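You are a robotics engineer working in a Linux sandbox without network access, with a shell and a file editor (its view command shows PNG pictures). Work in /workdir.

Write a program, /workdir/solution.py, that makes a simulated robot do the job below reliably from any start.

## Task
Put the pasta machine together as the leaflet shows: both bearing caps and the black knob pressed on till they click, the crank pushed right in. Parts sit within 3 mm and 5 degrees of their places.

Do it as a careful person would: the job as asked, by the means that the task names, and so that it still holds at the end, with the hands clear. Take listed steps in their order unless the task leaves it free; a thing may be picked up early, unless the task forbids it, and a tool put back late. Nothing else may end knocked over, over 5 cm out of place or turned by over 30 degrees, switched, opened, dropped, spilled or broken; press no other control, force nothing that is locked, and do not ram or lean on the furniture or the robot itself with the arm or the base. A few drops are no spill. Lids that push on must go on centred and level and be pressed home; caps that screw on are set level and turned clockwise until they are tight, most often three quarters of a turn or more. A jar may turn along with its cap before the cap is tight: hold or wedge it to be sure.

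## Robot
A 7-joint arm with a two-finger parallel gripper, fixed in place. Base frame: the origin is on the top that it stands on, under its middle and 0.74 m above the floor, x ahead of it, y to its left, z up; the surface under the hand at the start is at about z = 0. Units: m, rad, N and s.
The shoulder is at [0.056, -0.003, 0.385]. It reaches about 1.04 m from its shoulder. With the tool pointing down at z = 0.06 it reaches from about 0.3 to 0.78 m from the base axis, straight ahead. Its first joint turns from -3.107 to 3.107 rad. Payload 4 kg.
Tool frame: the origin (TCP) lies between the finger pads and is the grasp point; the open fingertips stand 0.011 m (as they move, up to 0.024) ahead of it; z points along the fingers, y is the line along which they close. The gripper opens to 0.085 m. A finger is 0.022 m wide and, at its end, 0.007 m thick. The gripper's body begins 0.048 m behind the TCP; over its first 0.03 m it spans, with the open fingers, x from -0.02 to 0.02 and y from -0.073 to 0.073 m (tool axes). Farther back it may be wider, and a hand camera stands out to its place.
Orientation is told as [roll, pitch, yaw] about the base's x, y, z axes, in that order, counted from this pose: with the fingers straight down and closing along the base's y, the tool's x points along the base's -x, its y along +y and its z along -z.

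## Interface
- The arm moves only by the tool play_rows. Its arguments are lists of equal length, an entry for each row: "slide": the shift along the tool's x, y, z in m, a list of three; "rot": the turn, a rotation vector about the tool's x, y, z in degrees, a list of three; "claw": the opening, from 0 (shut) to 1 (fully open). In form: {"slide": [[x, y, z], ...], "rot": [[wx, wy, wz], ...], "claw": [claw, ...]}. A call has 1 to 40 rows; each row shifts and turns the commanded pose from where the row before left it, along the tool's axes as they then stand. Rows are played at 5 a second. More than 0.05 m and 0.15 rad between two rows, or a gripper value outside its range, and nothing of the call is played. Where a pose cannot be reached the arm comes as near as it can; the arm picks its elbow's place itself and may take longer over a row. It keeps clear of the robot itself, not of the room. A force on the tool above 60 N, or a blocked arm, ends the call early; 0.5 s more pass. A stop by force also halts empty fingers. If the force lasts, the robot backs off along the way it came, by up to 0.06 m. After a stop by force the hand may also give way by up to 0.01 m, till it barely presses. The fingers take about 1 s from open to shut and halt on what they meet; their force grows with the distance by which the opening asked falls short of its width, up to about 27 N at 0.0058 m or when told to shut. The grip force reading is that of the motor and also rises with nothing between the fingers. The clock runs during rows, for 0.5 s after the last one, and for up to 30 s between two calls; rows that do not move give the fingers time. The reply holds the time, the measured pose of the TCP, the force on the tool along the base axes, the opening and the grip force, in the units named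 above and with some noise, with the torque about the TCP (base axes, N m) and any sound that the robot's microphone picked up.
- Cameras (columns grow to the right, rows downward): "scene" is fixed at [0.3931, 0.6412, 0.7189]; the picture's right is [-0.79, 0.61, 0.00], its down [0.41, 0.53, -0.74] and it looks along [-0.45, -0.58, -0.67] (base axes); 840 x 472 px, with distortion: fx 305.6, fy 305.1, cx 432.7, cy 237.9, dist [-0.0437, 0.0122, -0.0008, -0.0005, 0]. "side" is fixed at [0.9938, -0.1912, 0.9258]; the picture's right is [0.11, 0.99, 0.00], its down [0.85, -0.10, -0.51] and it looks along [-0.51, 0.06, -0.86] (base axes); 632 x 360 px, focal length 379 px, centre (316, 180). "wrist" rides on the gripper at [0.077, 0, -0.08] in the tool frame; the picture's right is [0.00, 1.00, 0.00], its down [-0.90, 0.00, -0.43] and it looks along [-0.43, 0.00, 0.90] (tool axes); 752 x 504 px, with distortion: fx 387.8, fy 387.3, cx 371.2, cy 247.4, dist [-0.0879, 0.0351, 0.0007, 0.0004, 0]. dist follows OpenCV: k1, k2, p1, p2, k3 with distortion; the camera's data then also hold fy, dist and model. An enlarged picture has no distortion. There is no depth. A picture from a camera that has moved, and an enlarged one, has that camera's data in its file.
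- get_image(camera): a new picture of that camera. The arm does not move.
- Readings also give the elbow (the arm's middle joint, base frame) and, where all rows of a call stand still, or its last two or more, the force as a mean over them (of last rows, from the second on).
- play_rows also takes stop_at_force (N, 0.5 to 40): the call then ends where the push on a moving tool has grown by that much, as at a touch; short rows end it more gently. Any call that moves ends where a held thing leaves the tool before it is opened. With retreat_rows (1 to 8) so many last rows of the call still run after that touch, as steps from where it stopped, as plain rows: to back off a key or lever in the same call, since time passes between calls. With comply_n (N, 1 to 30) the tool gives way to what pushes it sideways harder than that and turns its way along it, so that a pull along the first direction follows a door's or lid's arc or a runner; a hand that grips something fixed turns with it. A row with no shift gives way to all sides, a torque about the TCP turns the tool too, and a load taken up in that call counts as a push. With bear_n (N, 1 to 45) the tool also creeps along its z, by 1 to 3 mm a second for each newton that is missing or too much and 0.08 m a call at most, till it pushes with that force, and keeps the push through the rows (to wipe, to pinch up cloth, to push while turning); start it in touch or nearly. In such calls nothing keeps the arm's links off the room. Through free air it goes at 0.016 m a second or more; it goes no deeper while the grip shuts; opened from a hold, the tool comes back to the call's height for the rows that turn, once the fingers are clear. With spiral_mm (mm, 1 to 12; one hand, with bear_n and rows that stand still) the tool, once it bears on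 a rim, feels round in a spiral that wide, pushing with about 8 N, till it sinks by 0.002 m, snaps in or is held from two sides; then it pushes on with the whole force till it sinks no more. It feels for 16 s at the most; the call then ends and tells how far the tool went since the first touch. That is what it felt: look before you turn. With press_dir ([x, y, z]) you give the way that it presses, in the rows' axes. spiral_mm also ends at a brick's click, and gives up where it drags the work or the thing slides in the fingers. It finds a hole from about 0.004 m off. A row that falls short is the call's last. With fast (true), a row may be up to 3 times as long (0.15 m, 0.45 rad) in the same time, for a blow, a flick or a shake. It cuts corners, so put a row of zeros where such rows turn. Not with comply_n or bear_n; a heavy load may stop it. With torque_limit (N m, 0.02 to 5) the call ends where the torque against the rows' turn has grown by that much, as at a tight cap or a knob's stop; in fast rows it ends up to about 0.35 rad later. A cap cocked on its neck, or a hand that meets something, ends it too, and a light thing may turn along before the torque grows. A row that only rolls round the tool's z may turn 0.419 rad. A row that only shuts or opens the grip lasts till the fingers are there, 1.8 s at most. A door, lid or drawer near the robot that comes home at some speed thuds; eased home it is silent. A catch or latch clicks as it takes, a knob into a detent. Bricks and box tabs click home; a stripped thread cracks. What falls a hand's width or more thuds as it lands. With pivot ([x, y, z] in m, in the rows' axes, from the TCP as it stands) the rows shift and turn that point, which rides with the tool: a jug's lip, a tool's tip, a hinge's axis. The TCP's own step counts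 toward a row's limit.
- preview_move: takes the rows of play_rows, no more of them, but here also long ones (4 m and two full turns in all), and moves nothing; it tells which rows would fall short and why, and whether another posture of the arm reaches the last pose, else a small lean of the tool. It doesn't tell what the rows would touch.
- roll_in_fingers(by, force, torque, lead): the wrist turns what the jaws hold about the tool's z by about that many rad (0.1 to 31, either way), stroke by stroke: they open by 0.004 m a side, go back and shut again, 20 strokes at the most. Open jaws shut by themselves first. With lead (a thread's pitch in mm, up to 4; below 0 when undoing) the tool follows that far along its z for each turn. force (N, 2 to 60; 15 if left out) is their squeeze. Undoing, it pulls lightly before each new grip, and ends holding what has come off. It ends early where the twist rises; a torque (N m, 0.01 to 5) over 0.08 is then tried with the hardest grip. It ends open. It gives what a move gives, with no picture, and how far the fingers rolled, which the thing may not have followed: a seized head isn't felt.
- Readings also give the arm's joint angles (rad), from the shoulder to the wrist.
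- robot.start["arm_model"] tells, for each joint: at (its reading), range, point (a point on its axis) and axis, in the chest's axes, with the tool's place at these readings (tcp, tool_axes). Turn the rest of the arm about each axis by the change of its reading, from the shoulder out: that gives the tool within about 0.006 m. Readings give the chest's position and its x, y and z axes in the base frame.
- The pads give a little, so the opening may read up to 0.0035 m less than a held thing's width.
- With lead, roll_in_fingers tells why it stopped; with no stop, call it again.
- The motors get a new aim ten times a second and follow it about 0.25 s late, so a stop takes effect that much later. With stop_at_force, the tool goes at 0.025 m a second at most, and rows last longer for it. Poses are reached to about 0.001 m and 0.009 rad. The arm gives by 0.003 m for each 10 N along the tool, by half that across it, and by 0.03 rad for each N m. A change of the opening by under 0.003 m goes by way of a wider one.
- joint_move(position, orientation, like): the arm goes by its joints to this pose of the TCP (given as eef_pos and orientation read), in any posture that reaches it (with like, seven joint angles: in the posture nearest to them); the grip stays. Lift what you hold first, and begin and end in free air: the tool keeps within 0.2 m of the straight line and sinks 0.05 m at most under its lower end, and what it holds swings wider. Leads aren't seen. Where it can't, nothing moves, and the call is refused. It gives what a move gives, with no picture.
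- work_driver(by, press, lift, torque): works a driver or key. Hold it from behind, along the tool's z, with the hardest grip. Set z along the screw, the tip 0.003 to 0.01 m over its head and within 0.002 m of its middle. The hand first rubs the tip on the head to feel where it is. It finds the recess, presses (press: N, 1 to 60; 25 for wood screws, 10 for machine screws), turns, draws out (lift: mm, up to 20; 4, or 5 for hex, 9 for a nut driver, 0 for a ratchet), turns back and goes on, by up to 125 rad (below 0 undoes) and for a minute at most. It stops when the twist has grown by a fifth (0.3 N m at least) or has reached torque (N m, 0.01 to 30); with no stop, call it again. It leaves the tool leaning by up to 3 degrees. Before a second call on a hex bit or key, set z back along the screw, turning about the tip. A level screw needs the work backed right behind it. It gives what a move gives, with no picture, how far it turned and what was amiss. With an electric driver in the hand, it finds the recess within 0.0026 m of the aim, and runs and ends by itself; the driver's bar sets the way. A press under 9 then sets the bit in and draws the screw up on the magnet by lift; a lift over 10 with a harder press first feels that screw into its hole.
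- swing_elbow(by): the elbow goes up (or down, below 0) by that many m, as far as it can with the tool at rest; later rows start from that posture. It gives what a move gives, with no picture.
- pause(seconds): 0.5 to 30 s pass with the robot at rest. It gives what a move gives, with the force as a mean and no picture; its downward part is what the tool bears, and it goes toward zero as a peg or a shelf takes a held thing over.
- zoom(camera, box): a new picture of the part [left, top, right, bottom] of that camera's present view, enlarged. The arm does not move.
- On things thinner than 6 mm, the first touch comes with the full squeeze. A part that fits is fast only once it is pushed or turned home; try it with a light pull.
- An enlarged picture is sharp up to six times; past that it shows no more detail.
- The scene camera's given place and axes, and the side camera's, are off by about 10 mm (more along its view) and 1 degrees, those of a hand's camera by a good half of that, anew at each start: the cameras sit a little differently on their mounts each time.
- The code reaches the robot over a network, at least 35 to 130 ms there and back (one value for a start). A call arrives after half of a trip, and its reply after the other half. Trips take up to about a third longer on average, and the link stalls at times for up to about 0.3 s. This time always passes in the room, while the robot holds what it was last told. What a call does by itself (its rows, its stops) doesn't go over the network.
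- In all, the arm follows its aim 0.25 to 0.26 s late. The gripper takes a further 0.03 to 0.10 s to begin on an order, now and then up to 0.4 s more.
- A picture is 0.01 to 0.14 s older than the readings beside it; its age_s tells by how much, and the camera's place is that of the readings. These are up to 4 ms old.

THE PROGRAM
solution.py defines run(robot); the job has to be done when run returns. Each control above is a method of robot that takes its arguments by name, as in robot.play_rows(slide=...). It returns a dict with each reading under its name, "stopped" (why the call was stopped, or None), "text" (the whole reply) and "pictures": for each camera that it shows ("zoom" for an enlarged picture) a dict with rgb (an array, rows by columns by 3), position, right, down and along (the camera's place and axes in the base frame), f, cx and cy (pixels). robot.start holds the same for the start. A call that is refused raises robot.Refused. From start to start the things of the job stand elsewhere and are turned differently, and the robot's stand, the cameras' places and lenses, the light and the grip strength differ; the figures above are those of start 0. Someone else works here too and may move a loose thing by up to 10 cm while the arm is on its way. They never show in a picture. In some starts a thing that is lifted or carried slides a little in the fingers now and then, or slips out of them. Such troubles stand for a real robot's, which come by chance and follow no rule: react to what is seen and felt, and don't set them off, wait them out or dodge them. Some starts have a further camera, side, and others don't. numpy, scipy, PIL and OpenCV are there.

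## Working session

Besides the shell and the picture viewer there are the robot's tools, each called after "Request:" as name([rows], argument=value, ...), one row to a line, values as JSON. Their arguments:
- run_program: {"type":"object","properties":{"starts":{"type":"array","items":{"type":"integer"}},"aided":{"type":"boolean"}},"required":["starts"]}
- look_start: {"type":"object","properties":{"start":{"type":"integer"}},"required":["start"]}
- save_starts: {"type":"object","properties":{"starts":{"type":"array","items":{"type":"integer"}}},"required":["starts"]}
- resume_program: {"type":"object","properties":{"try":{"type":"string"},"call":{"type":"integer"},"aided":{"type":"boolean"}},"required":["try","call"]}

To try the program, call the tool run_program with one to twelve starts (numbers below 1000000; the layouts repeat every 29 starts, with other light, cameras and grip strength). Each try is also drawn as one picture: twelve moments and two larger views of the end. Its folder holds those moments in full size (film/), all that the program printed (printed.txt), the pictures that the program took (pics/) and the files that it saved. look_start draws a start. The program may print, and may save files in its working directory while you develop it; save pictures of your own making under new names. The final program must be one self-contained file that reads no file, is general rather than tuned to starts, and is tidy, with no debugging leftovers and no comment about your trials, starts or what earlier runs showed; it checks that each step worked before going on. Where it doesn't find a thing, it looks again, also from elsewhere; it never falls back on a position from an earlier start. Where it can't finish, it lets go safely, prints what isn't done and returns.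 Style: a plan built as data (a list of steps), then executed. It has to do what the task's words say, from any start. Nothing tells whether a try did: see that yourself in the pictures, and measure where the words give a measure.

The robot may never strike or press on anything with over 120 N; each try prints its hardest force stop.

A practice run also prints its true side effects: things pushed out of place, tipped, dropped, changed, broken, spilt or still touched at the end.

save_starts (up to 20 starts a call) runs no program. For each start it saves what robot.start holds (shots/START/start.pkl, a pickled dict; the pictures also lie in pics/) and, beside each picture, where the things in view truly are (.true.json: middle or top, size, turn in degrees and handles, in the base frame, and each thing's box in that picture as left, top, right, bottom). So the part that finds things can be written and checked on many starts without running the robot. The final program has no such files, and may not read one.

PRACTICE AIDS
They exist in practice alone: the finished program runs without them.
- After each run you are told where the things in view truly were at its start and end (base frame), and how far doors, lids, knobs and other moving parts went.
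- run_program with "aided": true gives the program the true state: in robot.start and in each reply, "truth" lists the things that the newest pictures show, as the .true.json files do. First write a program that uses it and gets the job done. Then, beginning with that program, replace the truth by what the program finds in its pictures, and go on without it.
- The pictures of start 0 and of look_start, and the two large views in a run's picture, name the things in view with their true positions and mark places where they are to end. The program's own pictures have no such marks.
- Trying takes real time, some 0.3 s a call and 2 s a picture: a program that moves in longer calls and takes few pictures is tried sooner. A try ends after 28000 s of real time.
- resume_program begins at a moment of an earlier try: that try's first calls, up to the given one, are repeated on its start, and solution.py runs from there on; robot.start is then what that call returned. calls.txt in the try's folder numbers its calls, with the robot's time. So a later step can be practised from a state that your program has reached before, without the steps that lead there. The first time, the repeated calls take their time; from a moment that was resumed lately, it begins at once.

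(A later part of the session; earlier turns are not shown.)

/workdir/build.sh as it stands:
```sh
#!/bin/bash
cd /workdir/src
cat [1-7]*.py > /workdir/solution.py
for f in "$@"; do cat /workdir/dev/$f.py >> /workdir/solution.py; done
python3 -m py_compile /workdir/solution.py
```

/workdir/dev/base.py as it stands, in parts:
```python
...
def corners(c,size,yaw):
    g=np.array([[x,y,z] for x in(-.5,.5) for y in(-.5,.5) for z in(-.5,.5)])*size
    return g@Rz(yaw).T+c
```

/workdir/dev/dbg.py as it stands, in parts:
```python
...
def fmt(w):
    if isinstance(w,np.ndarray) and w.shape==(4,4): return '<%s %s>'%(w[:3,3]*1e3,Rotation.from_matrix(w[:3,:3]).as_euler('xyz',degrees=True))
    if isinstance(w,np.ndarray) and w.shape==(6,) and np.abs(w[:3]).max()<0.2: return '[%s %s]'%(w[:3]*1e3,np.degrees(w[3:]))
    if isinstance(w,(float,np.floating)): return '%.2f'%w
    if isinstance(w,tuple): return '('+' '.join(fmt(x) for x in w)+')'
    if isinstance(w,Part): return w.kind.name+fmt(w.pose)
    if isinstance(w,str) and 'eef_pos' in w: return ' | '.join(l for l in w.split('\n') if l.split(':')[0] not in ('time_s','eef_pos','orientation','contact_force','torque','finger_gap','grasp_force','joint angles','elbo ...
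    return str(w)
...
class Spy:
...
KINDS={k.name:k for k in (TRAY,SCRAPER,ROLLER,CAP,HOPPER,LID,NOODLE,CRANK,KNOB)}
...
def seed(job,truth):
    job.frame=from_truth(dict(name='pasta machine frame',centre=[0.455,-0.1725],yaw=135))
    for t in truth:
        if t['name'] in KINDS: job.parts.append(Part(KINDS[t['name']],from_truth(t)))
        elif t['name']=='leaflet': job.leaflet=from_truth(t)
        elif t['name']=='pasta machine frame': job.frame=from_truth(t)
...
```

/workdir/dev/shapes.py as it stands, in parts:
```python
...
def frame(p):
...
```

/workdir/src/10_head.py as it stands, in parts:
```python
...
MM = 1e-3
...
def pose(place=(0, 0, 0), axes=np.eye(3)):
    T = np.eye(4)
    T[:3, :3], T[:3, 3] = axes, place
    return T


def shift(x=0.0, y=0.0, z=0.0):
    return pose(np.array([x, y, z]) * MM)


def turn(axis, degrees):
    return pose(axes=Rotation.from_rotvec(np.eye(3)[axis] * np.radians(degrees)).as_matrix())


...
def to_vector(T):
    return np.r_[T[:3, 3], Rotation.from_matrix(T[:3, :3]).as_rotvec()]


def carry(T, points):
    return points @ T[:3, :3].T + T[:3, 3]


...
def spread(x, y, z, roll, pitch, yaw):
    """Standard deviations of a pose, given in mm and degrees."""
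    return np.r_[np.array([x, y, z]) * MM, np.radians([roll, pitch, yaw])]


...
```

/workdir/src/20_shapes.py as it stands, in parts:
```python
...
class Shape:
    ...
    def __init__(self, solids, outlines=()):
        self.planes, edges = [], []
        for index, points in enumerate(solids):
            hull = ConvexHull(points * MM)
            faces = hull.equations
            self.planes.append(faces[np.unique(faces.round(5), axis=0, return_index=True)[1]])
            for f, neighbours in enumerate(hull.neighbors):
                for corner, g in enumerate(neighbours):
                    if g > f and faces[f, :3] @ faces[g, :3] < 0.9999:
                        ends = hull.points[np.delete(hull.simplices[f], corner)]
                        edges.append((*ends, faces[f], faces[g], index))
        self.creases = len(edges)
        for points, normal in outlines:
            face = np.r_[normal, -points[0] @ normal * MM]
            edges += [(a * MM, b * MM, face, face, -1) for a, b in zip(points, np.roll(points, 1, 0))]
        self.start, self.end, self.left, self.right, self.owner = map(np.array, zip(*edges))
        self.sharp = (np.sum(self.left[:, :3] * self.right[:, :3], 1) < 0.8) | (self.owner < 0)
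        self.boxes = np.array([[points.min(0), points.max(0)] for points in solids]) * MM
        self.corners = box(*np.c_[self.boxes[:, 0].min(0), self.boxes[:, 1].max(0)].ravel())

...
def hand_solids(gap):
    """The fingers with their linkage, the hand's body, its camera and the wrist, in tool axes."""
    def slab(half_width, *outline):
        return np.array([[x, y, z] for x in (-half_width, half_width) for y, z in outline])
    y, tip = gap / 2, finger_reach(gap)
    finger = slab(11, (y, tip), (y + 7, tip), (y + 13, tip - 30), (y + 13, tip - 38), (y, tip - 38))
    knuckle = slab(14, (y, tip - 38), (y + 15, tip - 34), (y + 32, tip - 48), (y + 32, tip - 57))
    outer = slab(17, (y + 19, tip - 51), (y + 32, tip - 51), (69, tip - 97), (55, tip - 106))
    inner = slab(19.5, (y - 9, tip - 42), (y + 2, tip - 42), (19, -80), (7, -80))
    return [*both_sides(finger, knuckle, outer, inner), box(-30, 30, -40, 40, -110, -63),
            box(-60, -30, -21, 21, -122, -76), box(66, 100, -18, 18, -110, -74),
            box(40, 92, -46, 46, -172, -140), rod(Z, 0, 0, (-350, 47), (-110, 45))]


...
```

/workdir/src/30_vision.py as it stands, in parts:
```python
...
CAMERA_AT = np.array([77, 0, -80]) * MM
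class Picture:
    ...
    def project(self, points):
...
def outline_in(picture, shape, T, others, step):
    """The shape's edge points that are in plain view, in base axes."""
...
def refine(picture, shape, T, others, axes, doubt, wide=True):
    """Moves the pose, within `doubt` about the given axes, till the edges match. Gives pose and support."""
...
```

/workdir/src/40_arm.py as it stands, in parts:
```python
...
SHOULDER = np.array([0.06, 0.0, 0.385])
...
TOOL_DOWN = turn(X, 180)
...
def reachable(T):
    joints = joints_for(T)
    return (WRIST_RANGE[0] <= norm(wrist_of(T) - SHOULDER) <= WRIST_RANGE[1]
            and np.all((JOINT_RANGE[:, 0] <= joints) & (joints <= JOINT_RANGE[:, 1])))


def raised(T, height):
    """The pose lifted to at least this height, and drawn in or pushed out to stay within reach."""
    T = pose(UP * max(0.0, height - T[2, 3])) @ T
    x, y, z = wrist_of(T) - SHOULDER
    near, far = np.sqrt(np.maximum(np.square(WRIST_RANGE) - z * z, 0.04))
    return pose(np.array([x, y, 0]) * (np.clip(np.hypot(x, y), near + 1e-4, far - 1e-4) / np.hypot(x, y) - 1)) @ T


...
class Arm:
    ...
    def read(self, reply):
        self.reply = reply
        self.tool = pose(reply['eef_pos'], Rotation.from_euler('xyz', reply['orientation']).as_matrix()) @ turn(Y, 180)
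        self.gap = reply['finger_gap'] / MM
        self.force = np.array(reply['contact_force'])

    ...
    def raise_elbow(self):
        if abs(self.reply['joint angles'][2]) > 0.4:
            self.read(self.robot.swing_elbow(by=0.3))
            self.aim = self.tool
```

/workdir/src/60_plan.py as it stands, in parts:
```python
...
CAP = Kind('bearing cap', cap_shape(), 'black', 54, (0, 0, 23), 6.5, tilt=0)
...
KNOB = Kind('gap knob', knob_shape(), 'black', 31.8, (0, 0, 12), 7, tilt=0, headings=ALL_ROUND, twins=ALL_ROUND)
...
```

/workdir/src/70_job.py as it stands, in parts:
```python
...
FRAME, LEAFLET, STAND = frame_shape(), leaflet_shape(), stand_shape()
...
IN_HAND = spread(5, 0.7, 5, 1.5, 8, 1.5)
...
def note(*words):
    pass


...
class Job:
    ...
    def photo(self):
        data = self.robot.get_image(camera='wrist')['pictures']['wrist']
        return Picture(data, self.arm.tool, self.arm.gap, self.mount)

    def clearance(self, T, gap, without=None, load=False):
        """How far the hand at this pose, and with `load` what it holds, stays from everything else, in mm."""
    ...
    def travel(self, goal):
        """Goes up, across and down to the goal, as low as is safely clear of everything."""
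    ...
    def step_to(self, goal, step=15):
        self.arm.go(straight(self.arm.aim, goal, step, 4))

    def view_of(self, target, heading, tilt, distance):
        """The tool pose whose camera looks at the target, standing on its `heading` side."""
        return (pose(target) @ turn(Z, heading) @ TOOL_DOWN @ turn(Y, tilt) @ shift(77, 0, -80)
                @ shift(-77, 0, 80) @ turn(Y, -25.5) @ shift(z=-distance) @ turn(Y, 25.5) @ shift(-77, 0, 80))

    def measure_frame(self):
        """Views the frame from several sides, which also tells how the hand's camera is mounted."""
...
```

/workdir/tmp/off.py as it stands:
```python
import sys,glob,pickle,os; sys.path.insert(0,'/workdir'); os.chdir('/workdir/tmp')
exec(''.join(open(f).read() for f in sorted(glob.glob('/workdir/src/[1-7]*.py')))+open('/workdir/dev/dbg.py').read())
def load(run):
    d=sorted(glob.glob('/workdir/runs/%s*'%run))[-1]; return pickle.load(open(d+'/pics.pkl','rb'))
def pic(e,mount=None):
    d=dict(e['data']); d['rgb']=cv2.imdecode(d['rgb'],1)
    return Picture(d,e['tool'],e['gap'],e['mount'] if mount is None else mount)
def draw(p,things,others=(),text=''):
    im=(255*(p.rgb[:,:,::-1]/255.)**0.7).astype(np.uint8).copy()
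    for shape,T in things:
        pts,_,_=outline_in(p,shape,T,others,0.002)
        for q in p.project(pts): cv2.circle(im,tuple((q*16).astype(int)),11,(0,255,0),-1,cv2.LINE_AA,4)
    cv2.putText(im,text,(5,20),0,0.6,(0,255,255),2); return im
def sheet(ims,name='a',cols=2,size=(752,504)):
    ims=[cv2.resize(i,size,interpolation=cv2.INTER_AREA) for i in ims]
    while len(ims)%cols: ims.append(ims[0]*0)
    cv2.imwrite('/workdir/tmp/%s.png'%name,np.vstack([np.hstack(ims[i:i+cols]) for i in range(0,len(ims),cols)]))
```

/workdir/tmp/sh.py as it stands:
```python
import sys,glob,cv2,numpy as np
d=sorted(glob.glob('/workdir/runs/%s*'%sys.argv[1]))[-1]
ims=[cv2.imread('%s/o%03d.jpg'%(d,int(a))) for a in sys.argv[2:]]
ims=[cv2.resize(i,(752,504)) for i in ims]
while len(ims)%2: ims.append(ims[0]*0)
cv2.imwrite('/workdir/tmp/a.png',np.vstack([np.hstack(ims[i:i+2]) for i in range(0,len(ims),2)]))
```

```bash
cd /workdir; cat $(ls -d runs/* | tail -1)/log.txt | grep -v -e travel -e "=== state" -e " look " | cut -c1-200
```

```text
  12 21s frame <[ 435.44 -181.04    0.21] [  0.08   0.07 135.29]> [[  0.73  -2.06 -10.74] [ 0.43  0.4  -0.62]] 0.87
  12 21s STEP crumb tray between the rails
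  12 21s grip (8.78 -2.07) [0.18 0.91 2.07 0.45 0.3  0.4 ] [-0.49  0.95  1.77  0.09  0.58  0.22]
  23 38s closed 55.80 26.70 [0.9 0.3 0.7] [[ 0.04  0.52 -0.28] [-0.07 -0.04  0.03]]
  25 40s held crumb tray<[389.69 101.    27.4 ] [ -1.49  -0.98 142.1 ]> 0.83 #3 [[-0.37  0.53  2.27] [ 1.38 -1.11 -0.33]] 55.80 [ 0.8 -0.1 -1.2]
  27 45s held crumb tray<[ 436.22 -181.42  135.1 ] [  0.93   0.91 135.84]> 0.77 #4 [[ 1.18 -0.79  4.2 ] [-0.85  0.93 -0.03]] 55.80 [ 0.   0.6 -0.4]
  30 47s held crumb tray<[ 436.17 -180.62  119.5 ] [ -0.36  -0.2  135.4 ]> 0.70 #5 [[-0.16 -0.04 -0.23] [ 0.38 -0.09 -0.07]] 55.80 [-0.7 -0.3 -0.7]
  30 47s local [[ 0.4  -0.46  0.42] [0.01 0.03 0.05]] 0.95
  35 51s settled [[  0.73   0.34 109.18] [ 0.07 -0.22  0.09]]
  36 59s down [[-0.58 -1.35  3.26] [-0.04  0.18  0.07]] [-0.2  0.   1.3] stopped in row 37: TOUCH
  38 62s held crumb tray<[ 435.5  -181.72  119.84] [  0.46  -0.11 135.43]> 0.75 #6 [[-0.13 -0.03  0.08] [-0.32 -0.07 -0.  ]] 55.80 [ 0.8 -0.3  0.2]
  38 62s local [[ 0.4  -0.43  0.49] [-0.    0.03  0.06]] 0.95
  43 66s settled [[ -0.2    0.22 108.9 ] [ 0.28  0.22 -0.34]]
  44 74s down [[-0.54 -0.94  3.02] [-0.18 -0.06 -0.01]] [-1.1  0.6  0.7] stopped in row 34: TOUCH
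  47 78s held crumb tray<[ 435.4  -180.64  118.37] [  0.23   0.18 135.1 ]> 0.71 #7 [[ 0.19 -0.02  0.13] [0.12 0.12 0.  ]] 55.80 [-0.1 -1.1 -1. ]
  47 78s local [[ 0.42 -0.69  0.5 ] [-0.01  0.03  0.05]] 0.93
  52 82s settled [[  0.66  -0.01 108.66] [0.15 0.11 0.33]]
  53 90s down [[-0.59  0.06  3.06] [0.27 0.05 0.18]] [0.  0.2 0.1] stopped in row 36: TOUCH
  54 90s open 64.10 [-0.3  0.4 -0.1] 
  57 94s seated crumb tray<[ 435.46 -182.75   13.77] [  3.83   2.44 135.34]> 0.89 #8 [[-1.24  1.21  4.15] [ 3.75  2.37 -0.03]]
  57 94s STEP rear scraper into its slots
  57 94s grip (0.76 4.50) [-0.39  1.3   0.81 -0.04  0.95  0.37] [-0.46  0.74  2.06 -0.11  0.26  0.43]
  67 108s closed 16.00 26.80 [ 0.3 -0.9 -0.1] [[-0.31  0.41  1.09] [-0.1  -0.01 -0.21]]
  69 109s held scraper<[ 704.04 -269.42   30.26] [ -0.13   0.55 138.69]> 0.61 #11 [[0.24 0.05 0.1 ] [ 0.18  0.56 -0.57]] 16.00 [-0.3 -0.5 -0.3]
  71 114s held scraper<[ 423.69 -191.38  140.8 ] [  0.11  -1.23 135.44]> 0.61 #12 [[-0.06 -0.06 -1.72] [ 0.15 -1.21  0.02]] 16.00 [ 0.  -0.4  0.1]
  74 116s held scraper<[ 426.41 -191.88  116.2 ] [ -0.22   2.43 135.46]> 0.59 #13 [[0.3  0.15 1.97] [0.12 2.11 0.01]] 16.00 [ 1.5  0.7 -0.3]
  74 116s local [[ 0.65 -0.76 -0.3 ] [-0.01  0.03 -0.  ]] 0.95
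  79 120s settled [[ 0.13  0.34 51.87] [-0.02  0.12  0.16]]
  80 126s down [[ 0.85 -0.47  0.8 ] [-0.08 -0.4   0.16]] [ 0.  -0.1  0.6] stopped in row 23: TOUCH
  81 126s open 22.00 [ 0.1  1.  -0.3] 
  84 130s seated scraper<[ 426.24 -189.99   66.91] [  0.53   0.73 135.47]> 0.68 #14 [[ 0.16 -0.58  1.27] [0.45 0.66 0.18]]
  84 130s STEP front scraper into its slots
  84 130s grip (4.00 0.89) [-0.3   1.4   0.57 -0.06  1.1   0.7 ] [-0.4   0.75  2.03 -0.12  0.29  0.5 ]
  96 146s closed 15.80 27.10 [ 0.4  0.1 -0.1] [[-0.03 -0.22  0.34] [-0.01 -0.19  0.04]]
  98 148s held scraper<[ 745.68 -229.97   31.27] [ -0.2    0.04 125.08]> 0.63 #17 [[ 0.19 -0.5  -1.08] [ 0.24  0.04 -0.4 ]] 15.80 [-0.3  0.7 -0.7]
 100 153s held scraper<[ 443.47 -170.7   142.85] [  0.36  -0.75 135.06]> 0.62 #18 [[ 0.05  0.02 -1.48] [-0.18 -0.79  0.05]] 15.80 [ 0.5 -0.7 -0.5]
 103 155s held scraper<[ 444.59 -170.83  120.16] [  0.02  -0.98 135.09]> 0.62 #19 [[ 0.07  0.13 -0.43] [ 0.07 -0.81 -0.11]] 15.80 [-0.7 -0.1  0.3]
 103 155s local [[ 0.48 -0.48 -0.37] [-0.02  0.04 -0.02]] 0.96
 108 159s settled [[ 0.17  0.08 51.01] [-0.17 -0.13  0.22]]
 109 162s down [[-1.62 -0.27 30.  ] [-0.28  0.15  0.23]] [-0.9  0.2 -0.8] stopped in row 12: TOUCH
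 112 164s held scraper<[ 445.87 -172.42  115.72] [  0.55  16.6  134.91]> 0.71 #20 [[-0.09 -0.19  2.55] [-0.01 16.78  0.19]] 15.80 [ 0.8  0.4 -0.5]
 112 164s local [[ 0.42 -0.58 -0.32] [-0.    0.04 -0.  ]] 0.94
 117 169s settled [[-0.57  0.53 51.98] [-0.43  0.26  0.37]]
 118 172s down [[ 1.32  0.33 38.89] [-0.55 -0.49  0.46]] [-0.7  1.1  0.4] stopped in row 10: TOUCH
 120 172s held scraper<[ 445.14 -171.78  120.57] [  0.14  -6.36 135.6 ]> 0.69 #21 [[ 0.02  0.1  -1.72] [-0.06 -6.86 -0.16]] 15.80 [ 1.7  3.1 -1.3]
 120 172s local [[ 0.27 -0.6   0.31] [-0.03  0.05 -0.02]] 0.92
 125 177s settled [[ 0.31  0.79 50.99] [ 0.12 -0.01  0.09]]
 126 182s down [[-0.08 -0.87  3.39] [0.01 0.04 0.14]] [ 0.9 -0.2  1.2] stopped in row 21: TOUCH
 127 183s open 19.40 [ 2.6  2.  -0.6] 
 130 186s seated scraper<[ 444.8  -170.3    66.55] [  0.34   0.34 135.38]> 0.69 #22 [[ 0.82 -0.63  0.95] [0.27 0.27 0.09]]
 130 186s STEP rear roller into its slots
 130 186s grip (0.74 6.17) [-0.58  1.21  1.02 -0.03  0.84  0.31] [-0.46  0.69  2.07 -0.1   0.3   0.42]
 141 200s closed 24.90 27.10 [-0.8 -0.3 -0.3] [[-0.66 -0.11 -0.09] [0.39 0.1  0.12]]
 143 201s held steel roller<[ 616.03 -376.79   53.55] [ -0.01  -1.13 130.64]> 0.98 #25 [[-0.6  -0.54 -2.31] [ 0.02 -1.13 -0.16]] 24.90 [-0.6  0.1 -2.9]
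 145 206s held steel roller<[ 426.71 -190.12  151.41] [  0.29   0.1  135.32]> 0.99 #26 [[ 0.02 -0.19  0.47] [-0.08  0.15  0.04]] 24.90 [ 0.2  0.1 -2.1]
 147 207s held steel roller<[ 425.71 -190.68  132.47] [ -0.11  -0.4  135.43]> 0.94 #27 [[ 0.1   0.37 -0.86] [-0.09 -0.33 -0.17]] 24.90 [ 0.3  0.5 -2.2]
 147 207s local [[ 0.46 -0.66 -0.37] [-0.02  0.04  0.05]] 0.87
 152 211s settled [[-0.21  0.86 35.64] [ 0.1  -0.3   0.11]]
 153 214s down [[-0.38  0.61 19.45] [-0.01  0.22 -0.16]] [ 0.2  0.3 -1.4] stopped in row 10: TOUCH
 155 215s held steel roller<[ 426.55 -190.57  129.86] [  0.43   9.79 135.13]> 0.98 #28 [[-0.23 -0.1   0.69] [-0.21 10.02  0.02]] 24.90 [-0.3 -0.3 -3. ]
 155 215s local [[ 0.46 -0.61 -0.41] [-0.02  0.04  0.03]] 0.90
 160 220s settled [[ 0.32  0.06 35.19] [ 0.07 -0.19 -0.  ]]
 161 222s down [[ 0.4   0.02 17.99] [0.01 0.15 0.22]] [ 0.2  0.7 -1.4] stopped in row 11: TOUCH
 164 224s held steel roller<[ 426.22 -190.29  131.63] [  0.61   9.43 135.02]> 0.94 #29 [[-0.69 -0.19 -0.25] [-0.36  9.67 -0.06]] 24.90 [ 0.2 -0.4 -2.6]
 164 224s local [[ 0.68 -0.96 -0.16] [-0.03  0.01  0.02]] 0.94
 168 228s settled [[ 0.23 -0.08 35.25] [-0.02  0.08  0.18]]
 169 231s down [[-0.51 -0.19 17.36] [-0.13  0.02  0.39]] [0.4 1.5 0. ] stopped in row 11: TOUCH
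 170 232s open 31.30 [-0.9  0.4  0.1] 
 173 235s seated steel roller<[ 426.47 -187.62   97.76] [ -0.05   1.7  136.8 ]> 0.66 #30 [[ 1.62 -2.38  3.04] [-0.15  1.63  1.51]]
 173 235s STEP front roller into its slots
 173 235s grip (8.68 -4.09) [-0.48  1.2   1.06 -0.1   0.73  0.46] [ 0.08  1.07  1.59 -0.72  1.18  1.31]
 184 249s closed 25.00 26.50 [0.  0.1 0.8] [[-0.26 -0.26 -0.53] [-0.08  0.09 -0.19]]
 186 251s held steel roller<[ 660.06 -337.36   52.39] [ -0.05  -0.89 130.64]> 0.91 #33 [[ 0.4  -0.67 -1.98] [ 0.1  -0.88 -0.24]] 25.00 [-1.1 -0.8 -2.1]
 189 258s held steel roller<[ 445.42 -171.8   151.09] [ 47.81   0.35 135.2 ]> 0.92 #34 [[-0.02 -0.19  0.13] [0.13 0.1  0.21]] 25.00 [ 0.2  0.6 -2.7]
 192 260s held steel roller<[ 444.39 -171.37  131.53] [ 48.19   0.01 134.96]> 0.95 #35 [[ 0.07  0.11 -0.57] [ 0.04 -0.37 -0.04]] 25.00 [-0.1  0.2 -1.7]
 192 260s local [[ 0.38 -0.16  0.2 ] [0.02 0.01 0.18]] 0.76
 197 264s settled [[-0.35 25.47 23.54] [-0.09 -0.32 -0.  ]]
 198 266s down [[-0.82 22.04 19.72] [ 0.21  0.14 -0.51]] [0.8 0.2 0.1] stopped in row 8: TOUCH
 201 268s held steel roller<[ 444.78 -171.62  130.41] [ 47.83   0.63 136.15]> 0.97 #36 [[-0.05  0.03  0.22] [0.01 1.4  0.04]] 25.00 [ 0.1  1.  -1.9]
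 201 268s local [[0.47 0.18 0.16] [0.02 0.01 0.22]] 0.73
 206 272s settled [[-0.53 25.69 23.43] [ 0.23 -0.13 -0.09]]
 207 274s down [[-0.49 21.76 20.26] [ 0.32  0.29 -0.58]] [-1.3 -0.1  0.5] stopped in row 8: TOUCH
 210 275s held steel roller<[ 444.63 -171.27  130.58] [ 47.67   0.59 135.96]> 1.00 #37 [[-0.15  0.02 -0.35] [-0.02  0.64  0.18]] 25.00 [ 0.2  0.8 -2.6]
 210 275s local [[ 0.53 -0.01  0.2 ] [0.02 0.01 0.18]] 0.74
 212 277s settled [[-0.29 25.96 23.54] [0.05 0.13 0.03]]
 213 279s down [[-0.25 22.36 19.74] [ 0.4   0.31 -0.4 ]] [-0.5  0.1  1.1] stopped in row 8: TOUCH
 214 280s open 30.20 [ 0.3  0.6 -1. ] 
 217 284s seated steel roller<[ 444.54 -174.87   98.02] [ 48.03  -1.3  135.04]> 0.89 #38 [[-2.25  4.37  0.1 ] [-0.04 -1.1   0.85]]
 217 284s STEP left bearing cap on till it clicks
 217 284s grip (0.33 6.56) [-0.2   0.97  1.68 -0.    0.49 -0.71] [-0.5   0.77  1.67 -0.    0.7   0.28]
 229 301s closed 53.90 26.20 [ 0.2  0.3 -0.4] [[-0.14 -0.68 -0.38] [-0.22 -0.29 -0.02]]
 231 303s held bearing cap<[544.2  -98.12  29.36] [   0.09    0.43 -150.66]> 0.97 #41 [[-0.9  -0.9  -0.02] [-0.07  0.43 -0.27]] 53.90 [ 0.7 -0.4  0.2]
 233 308s held bearing cap<[ 496.45 -239.51  137.02] [  0.39   0.99 135.16]> 0.98 #42 [[ 0.09 -0.14  2.74] [-0.02  0.68  0.09]] 53.90 [-0.1  0.5  0.1]
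 236 310s held bearing cap<[ 497.72 -240.94  131.63] [  0.32   4.41 135.29]> 0.97 #43 [[-0.91 -0.04 -9.31] [-0.43  4.1  -0.12]] 53.90 [-1.   2.7 21.7]
 236 310s local [[ 1.21  0.09 -0.14] [ 0.   -0.    0.06]] 0.84
 241 314s settled [[ 1.1  -0.32 15.2 ] [-0.01 -0.19 -0.19]]
 242 316s down [[ 1.38 -0.04 15.3 ] [-0.01 -0.19 -0.13]] [-1.2 -0.7  1.5] stopped in row 4: TOUCH
 244 317s held bearing cap<[ 493.09 -237.54  107.59] [  0.2    2.99 135.97]> 0.61 #44 [[-3.62  0.31 12.07] [-0.17  3.11 -0.81]] 53.70 [-0.1  0.  -0.4]
 244 317s local [[ 0.88 -0.14  0.05] [-0.01 -0.    0.04]] 0.83
 249 321s settled [[ 0.23 -0.57 17.42] [ 0.07  0.06 -0.18]]
 250 324s down [[-0.46 -0.34  5.02] [ 0.01  0.06 -0.19]] [0.3 0.8 0.8] stopped in row 13: TOUCH
 251 328s press [[-4.25 -0.7   1.4 ] [ 0.01  0.11 -0.3 ]] [-1.1 -0.9 20. ] 
 252 329s open 62.40 [ 0.4 -0.3 -0.3] 
 255 332s seated bearing cap<[ 489.48 -244.97   97.44] [ -1.03   0.   135.05]> 0.66 #45 [[ 0.79  7.53 -3.29] [-1.11 -0.07 -0.24]]
 255 332s STEP right bearing cap on till it clicks
 255 332s grip (0.33 6.56) [-0.06  0.99  1.62 -0.    0.54 -0.57] [-0.37  0.56  2.21 -0.    0.37  0.42]
 267 348s closed 53.80 26.90 [-0.5  0.4  2.9] [[-0.37 -0.27 -0.65] [ 0.23 -0.    0.16]]
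 269 350s held bearing cap<[570.22 -31.57  28.83] [   0.26    0.92 -150.16]> 0.98 #48 [[-0.44 -0.46  0.75] [-0.25  0.92 -0.08]] 53.80 [0.8 0.1 0. ]
 271 355s held bearing cap<[ 375.68 -121.19  139.51] [ -0.09   1.09 135.27]> 0.98 #49 [[-0.   -0.31  0.02] [ 0.29  1.08 -0.06]] 53.80 [-0.3 -1.2 -0.3]
 273 356s held bearing cap<[ 374.69 -121.63  118.29] [ -0.18  -0.41 134.99]> 0.97 #50 [[-0.18  0.11  0.13] [ 0.15 -0.64  0.28]] 53.80 [ 0.2 -0.2 -0.8]
 273 356s local [[ 0.88 -0.92  0.01] [-0.03  0.02  0.04]] 0.91
 278 360s settled [[ 0.13  0.14 17.57] [ 0.21  0.09 -0.28]]
 279 364s down [[ 0.99 -0.74  1.08] [ 0.21  0.09 -0.28]] [0.1 0.8 0.4] stopped in row 14: TOUCH
 280 368s press [[ 0.7  -0.76 -3.63] [-0.02  0.32 -0.29]] [-4.8  3.3 27.8] heard: snap
 281 370s open 62.10 [-0.7 -0.3  1. ] 
 284 373s seated bearing cap<[ 376.05 -120.38  101.01] [  0.     0.8  135.13]> 0.98 #51 [[ 0.45 -1.19  0.51] [-0.07  0.72 -0.15]]
 284 373s STEP hopper onto the pins of the caps
 284 373s grip (0.40 32.83) [-0.7   1.14  1.17 -0.09  0.58  0.26] [-0.37  0.53  2.19 -0.54  0.21  0.93]
 296 390s closed 53.60 26.60 [ 0.6 -0.1 -0.3] [[ 0.59 -0.25  0.46] [-0.21 -0.05  0.05]]
 298 391s held hopper<[ 582.9  -457.55   29.48] [  0.13   0.08 129.6 ]> 0.96 #54 [[-0.95 -0.79 -0.39] [-0.03  0.01 -0.03]] 53.60 [ 1.4  0.6 -0.2]
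 300 397s held hopper<[ 434.75 -181.19  149.17] [  0.04  -0.51 135.38]> 0.92 #55 [[0.02 0.04 0.13] [-0.05 -0.07 -0.08]] 53.60 [ 0.  -0.5 -0.2]
 303 399s held hopper<[ 437.57 -183.99  132.6 ] [  0.08   4.48 135.34]> 0.86 #56 [[ 0.08 -0.09 -0.08] [-0.16  4.19  0.04]] 53.60 [-2.9  1.9 13.9]
 303 399s local [[ 0.23 -0.3  -0.26] [0.01 0.01 0.05]] 0.96
 308 403s settled [[-1.57 -0.93 17.19] [-0.34  0.23  0.17]]
 309 407s down [[-1.09 -0.93 -7.32] [-0.06 -0.06  0.23]] [-1.1 -0.8 14.2] 
 310 408s open 62.40 [-0.2 -0.7 -0.1] 
 313 411s seated hopper<[ 438.5  -183.19  116.49] [  1.04   3.4  135.65]> 0.67 #57 [[-3.84 -0.47  4.28] [0.96 3.34 0.33]]
 313 411s STEP lid onto the hopper
 313 411s grip (2.59 4.01) [-0.03  0.88  2.24  0.57  0.28  0.05] [-0.5   0.7   1.64  0.08  1.06  0.23]
 326 427s closed 22.00 26.60 [-0.4 -1.3 -0.6] [[ 0.09 -0.43 -0.34] [-0.18 -0.29 -0.17]]
 328 428s held hopper lid<[325.31  41.05  31.56] [  0.55   0.52 143.36]> 0.89 #60 [[-0.04 -0.57 -0.81] [-0.58  0.53 -0.19]] 22.00 [-0.7  0.1  0. ]
 330 433s held hopper lid<[ 438.8  -181.23  180.22] [ -0.7    4.95 131.66]> 0.90 #61 [[ 0.07 -0.21  0.36] [1.67 4.99 3.51]] 21.60 [-0.2 -0.7 -0.5]
 333 435s held hopper lid<[ 438.8  -182.15  179.5 ] [  0.14   5.17 132.51]> 0.96 #62 [[-1.08  0.09 -1.27] [0.37 5.13 2.63]] 21.60 [-6.7  6.1 54.2]
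 333 435s local [[ 0.2  -0.38  0.  ] [ 0.   -0.    0.05]] 0.94
 334 436s TROUBLE the arm was stopped: stopped in row 2: the force on the tool passed its limit at 60 N (the readings are from after the stop); the commanded pose is now the measured one
 337 440s truth [{'name': 'hopper lid', 'centre': [0.438, -0.181, 0.196], 'size': [0.146, 0.056, 0.033], 'yaw': 132.0, 'tilt': 4, 'foot_top_z': [0.174, 0.218]}]
 337 440s grip (16.69 -11.44) [-0.45  0.9   1.95 -0.    0.29  0.39] [-0.45  0.55  1.92 -0.    0.67  0.34]
 340 444s TROUBLE it is out of sight
 340 444s TROUBLE it is out of sight
```

```bash
cd /workdir; python3 tmp/sh.py 011 27 28 19 20 35 50
```

```text
(no output)
```

View /workdir/tmp/a.png

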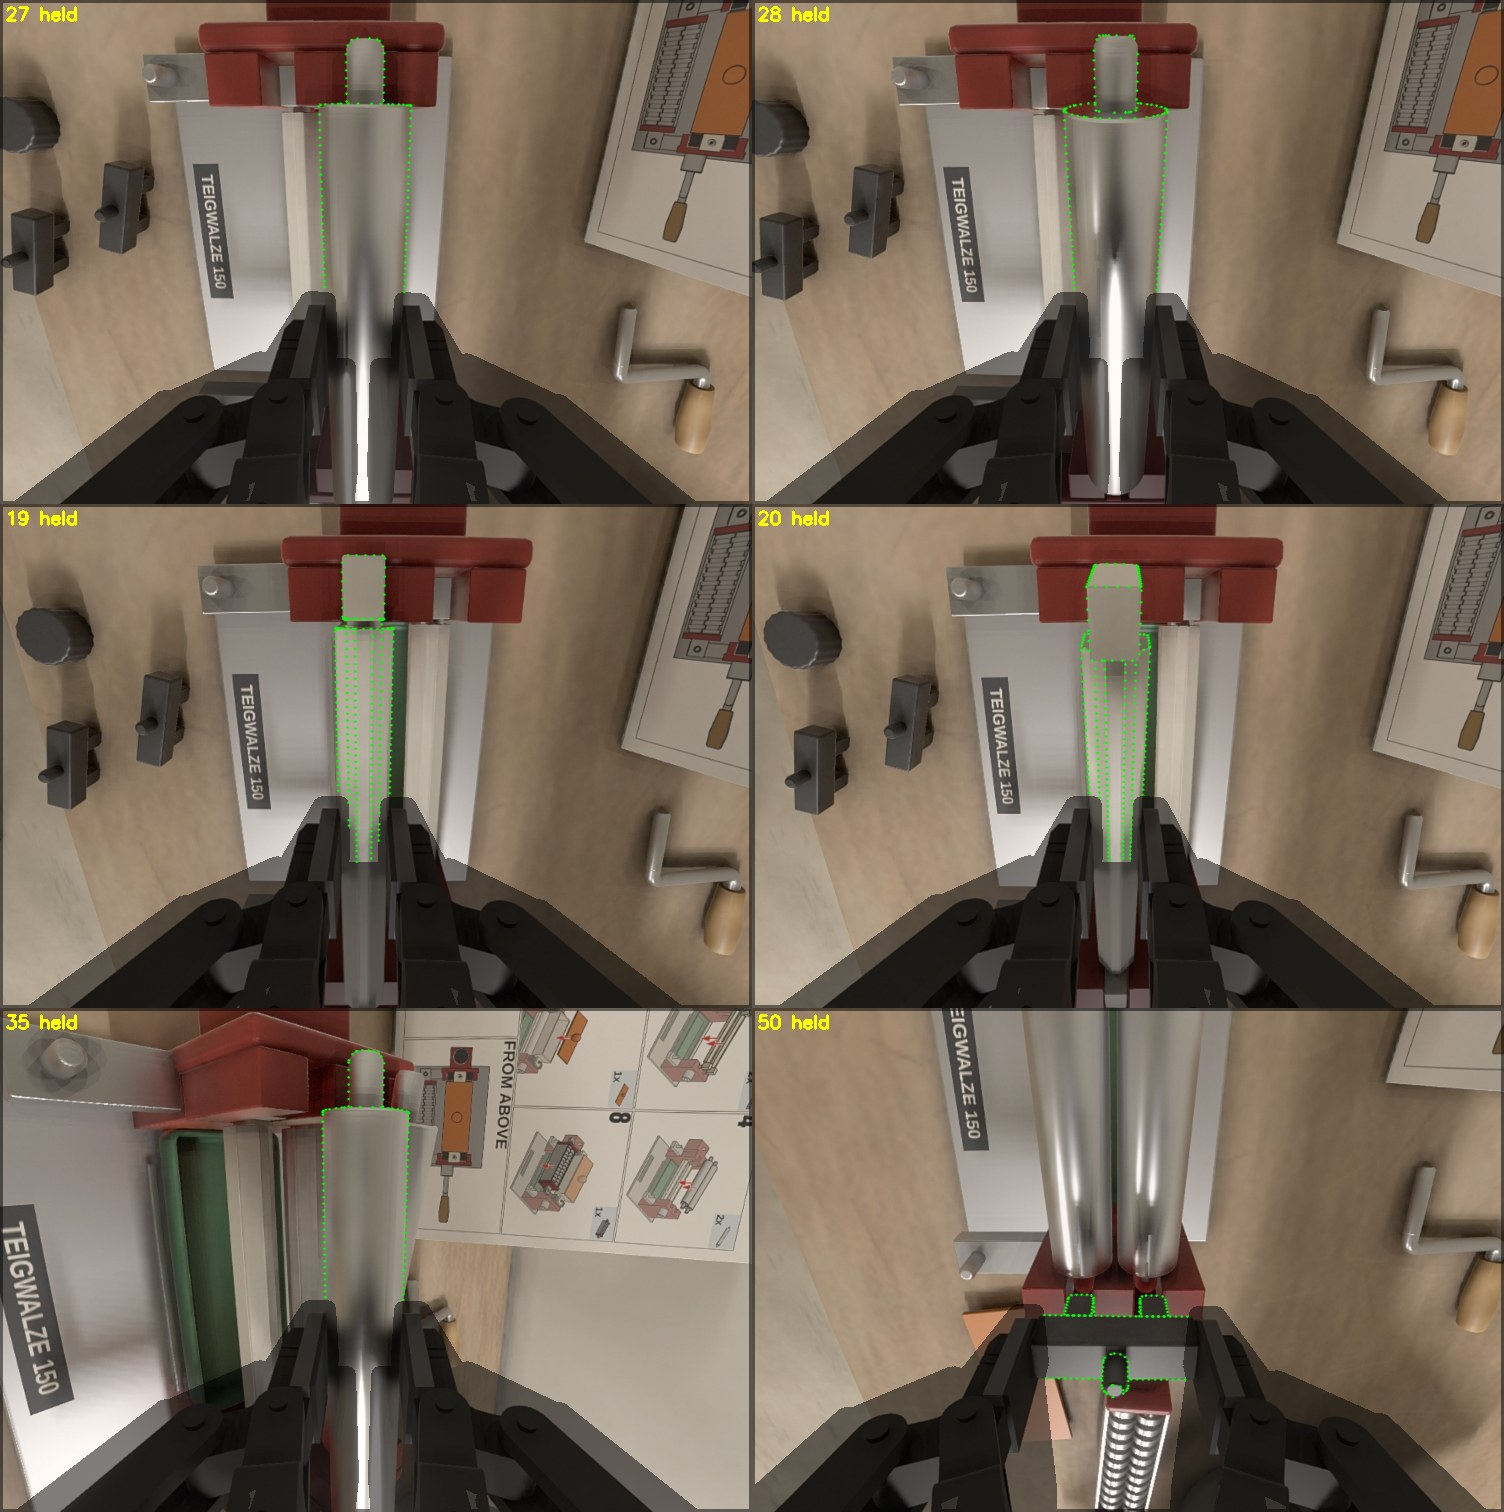

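```bash
cd /workdir/tmp; cat > c4.py <<'E'
from off import *
L=load('011'); by={e['call']:e for e in L}
ims=[]
for call in (147,103,30,273):
    e=by[call]; p=pic(e); k=KINDS[e['held']]; T=e['tool']@e['in_hand']; F=e['frame']
    T,s=refine(p,k.shape,T,(),pose(e['tool'][:3,3],e['tool'][:3,:3]),IN_HAND)
    F2,s=refine(p,FRAME,F,[(k.shape,T)],F,spread(2,2,2,.3,.3,.3),False); print(fmt(to_vector(inv(F)@F2)),s,fmt(to_vector(inv(F2)@T)))
    z=4; x0,y0=(200,10) if call!=273 else (240,200)
    im=cv2.resize((255*(p.rgb[y0:y0+130,x0:x0+260,::-1]/255.)**0.6).astype(np.uint8),None,fx=z,fy=z,interpolation=cv2.INTER_CUBIC)
    for sh,TT,col,o in ((FRAME,F,(255,255,0),[(k.shape,T)]),(FRAME,F2,(0,255,0),[(k.shape,T)]),(k.shape,T,(0,255,255),())):
        pts,_,_=outline_in(p,sh,TT,o,0.0015)
        for q in (p.project(pts)-[x0,y0]+0.5)*z-0.5: cv2.circle(im,tuple((q*16).astype(int)),20,col,-1,cv2.LINE_AA,4)
    ims.append(im)
sheet(ims,size=(1040,520))
E
python3 c4.py
```

```text
[[-0.48 -0.86 -1.06] [-0.19  0.62  0.02]] 0.7748019615239532 [[ -0.99  14.29 133.3 ] [ 0.3  -1.08  0.12]]
[[-0.04 -0.62 -0.99] [-0.15  0.35  0.03]] 0.8151292937089926 [[ -0.21 -13.23 120.82] [ 0.1  -1.29 -0.24]]
[[ 0.21 -0.41  0.56] [0.01 0.14 0.08]] 0.9477838494231937 [[ -0.78  -0.02 118.44] [ 0.48 -0.45  0.06]]
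[[ 0.87 -0.97 -0.09] [-0.17  0.16 -0.03]] 0.5952225130890052 [[ 83.7    1.36 118.42] [-0.07 -0.66 -0.17]]
```

View /workdir/tmp/a.png

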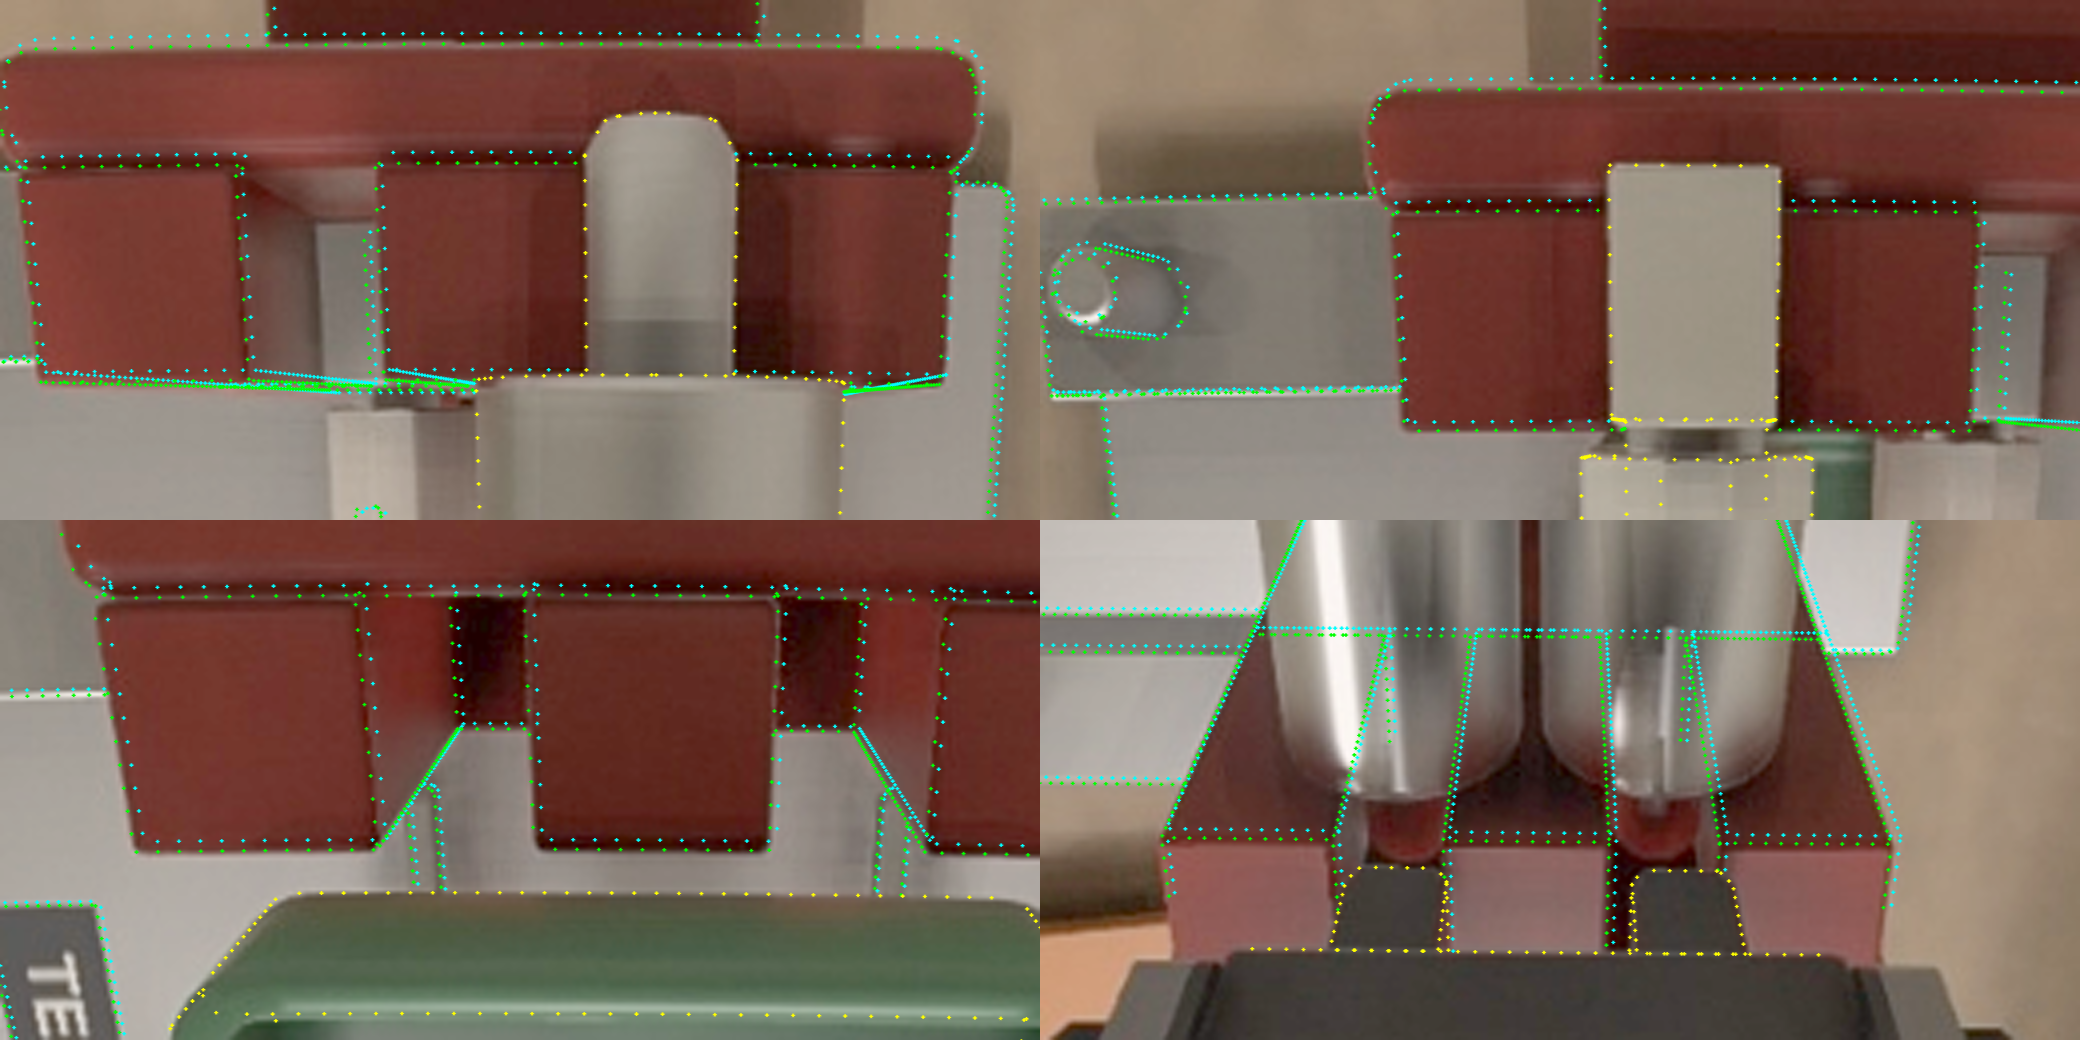

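```bash
cd /workdir; python3 - <<'E'
s=open('src/20_shapes.py').read()
s=s.replace("inner = slab(19.5, (y - 9, tip - 42), (y + 2, tip - 42), (19, -80), (7, -80))","inner = slab(19.5, (y + 2, tip - 42), (y + 13, tip - 42), (19, -78), (7, -78))")
s=s.replace("        self.creases = len(edges)\n","")
open('src/20_shapes.py','w').write(s)
s=open('src/70_job.py').read()
s=s.replace('''(pose(target) @ turn(Z, heading) @ TOOL_DOWN @ turn(Y, tilt) @ shift(77, 0, -80)
                @ shift(-77, 0, 80) @ turn(Y, -25.5) @ shift(z=-distance) @ turn(Y, 25.5) @ shift(-77, 0, 80))''','''(pose(target) @ turn(Z, heading) @ TOOL_DOWN @ turn(Y, tilt - 25.4) @ shift(z=-distance)
                @ turn(Y, 25.4) @ pose(-CAMERA_AT))''')
open('src/70_job.py','w').write(s)
E
cat > dev/t2.py <<'E'

def run(robot):
    spy=Spy(robot); job=Job(spy); JOB[0]=job
    seed(job,spy.truth)
    if job.leaflet is None: job.leaflet=job.frame@shift(-200,170)
    def shoot(tag,target,views):
        for h,t,d in views:
            outward=np.degrees(np.arctan2(*(target-SHOULDER)[1::-1]))
            for dd in (0,20,40,70):
                T=job.view_of(target,outward+h,t,d+dd)
                if reachable(T) and job.clearance(T,85)>14:
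                    job.travel(T); job.photo(); spy.pics[-1]['tag']=tag; break
    try:
        job.step_to(raised(job.arm.aim,0.36)); job.arm.raise_elbow()
        job.measure_frame()
        for e in spy.pics: e['tag']='frame'
        for x,y,z in ((-90,0,100),(90,-10,100),(0,-40,50)):
            shoot('frame',carry(job.frame,np.array([x,y,z])*MM),[(-120,0,150),(-70,-20,170),(-20,15,140),(20,-15,170),(70,10,140),(120,-20,180)])
        seen=set()
        for part in job.parts:
            if part.kind.name in seen: continue
            seen.add(part.kind.name); d=130 if part.kind in (CAP,KNOB) else 160
            shoot(part.kind.name,carry(part.pose,part.kind.shape.corners.mean(0)),[(-115,-10,d),(-70,-30,d),(-30,15,d),(-10,-15,d),(35,-30,d),(70,15,d),(110,-25,d)])
    except Trouble as e: note('TROUBLE',e); print('TROUBLE',e)
    finally: pickle.dump(spy.pics,open('pics.pkl','wb')); print(len(spy.pics))
E
./build.sh dbg t2
```

```text
(no output)
```

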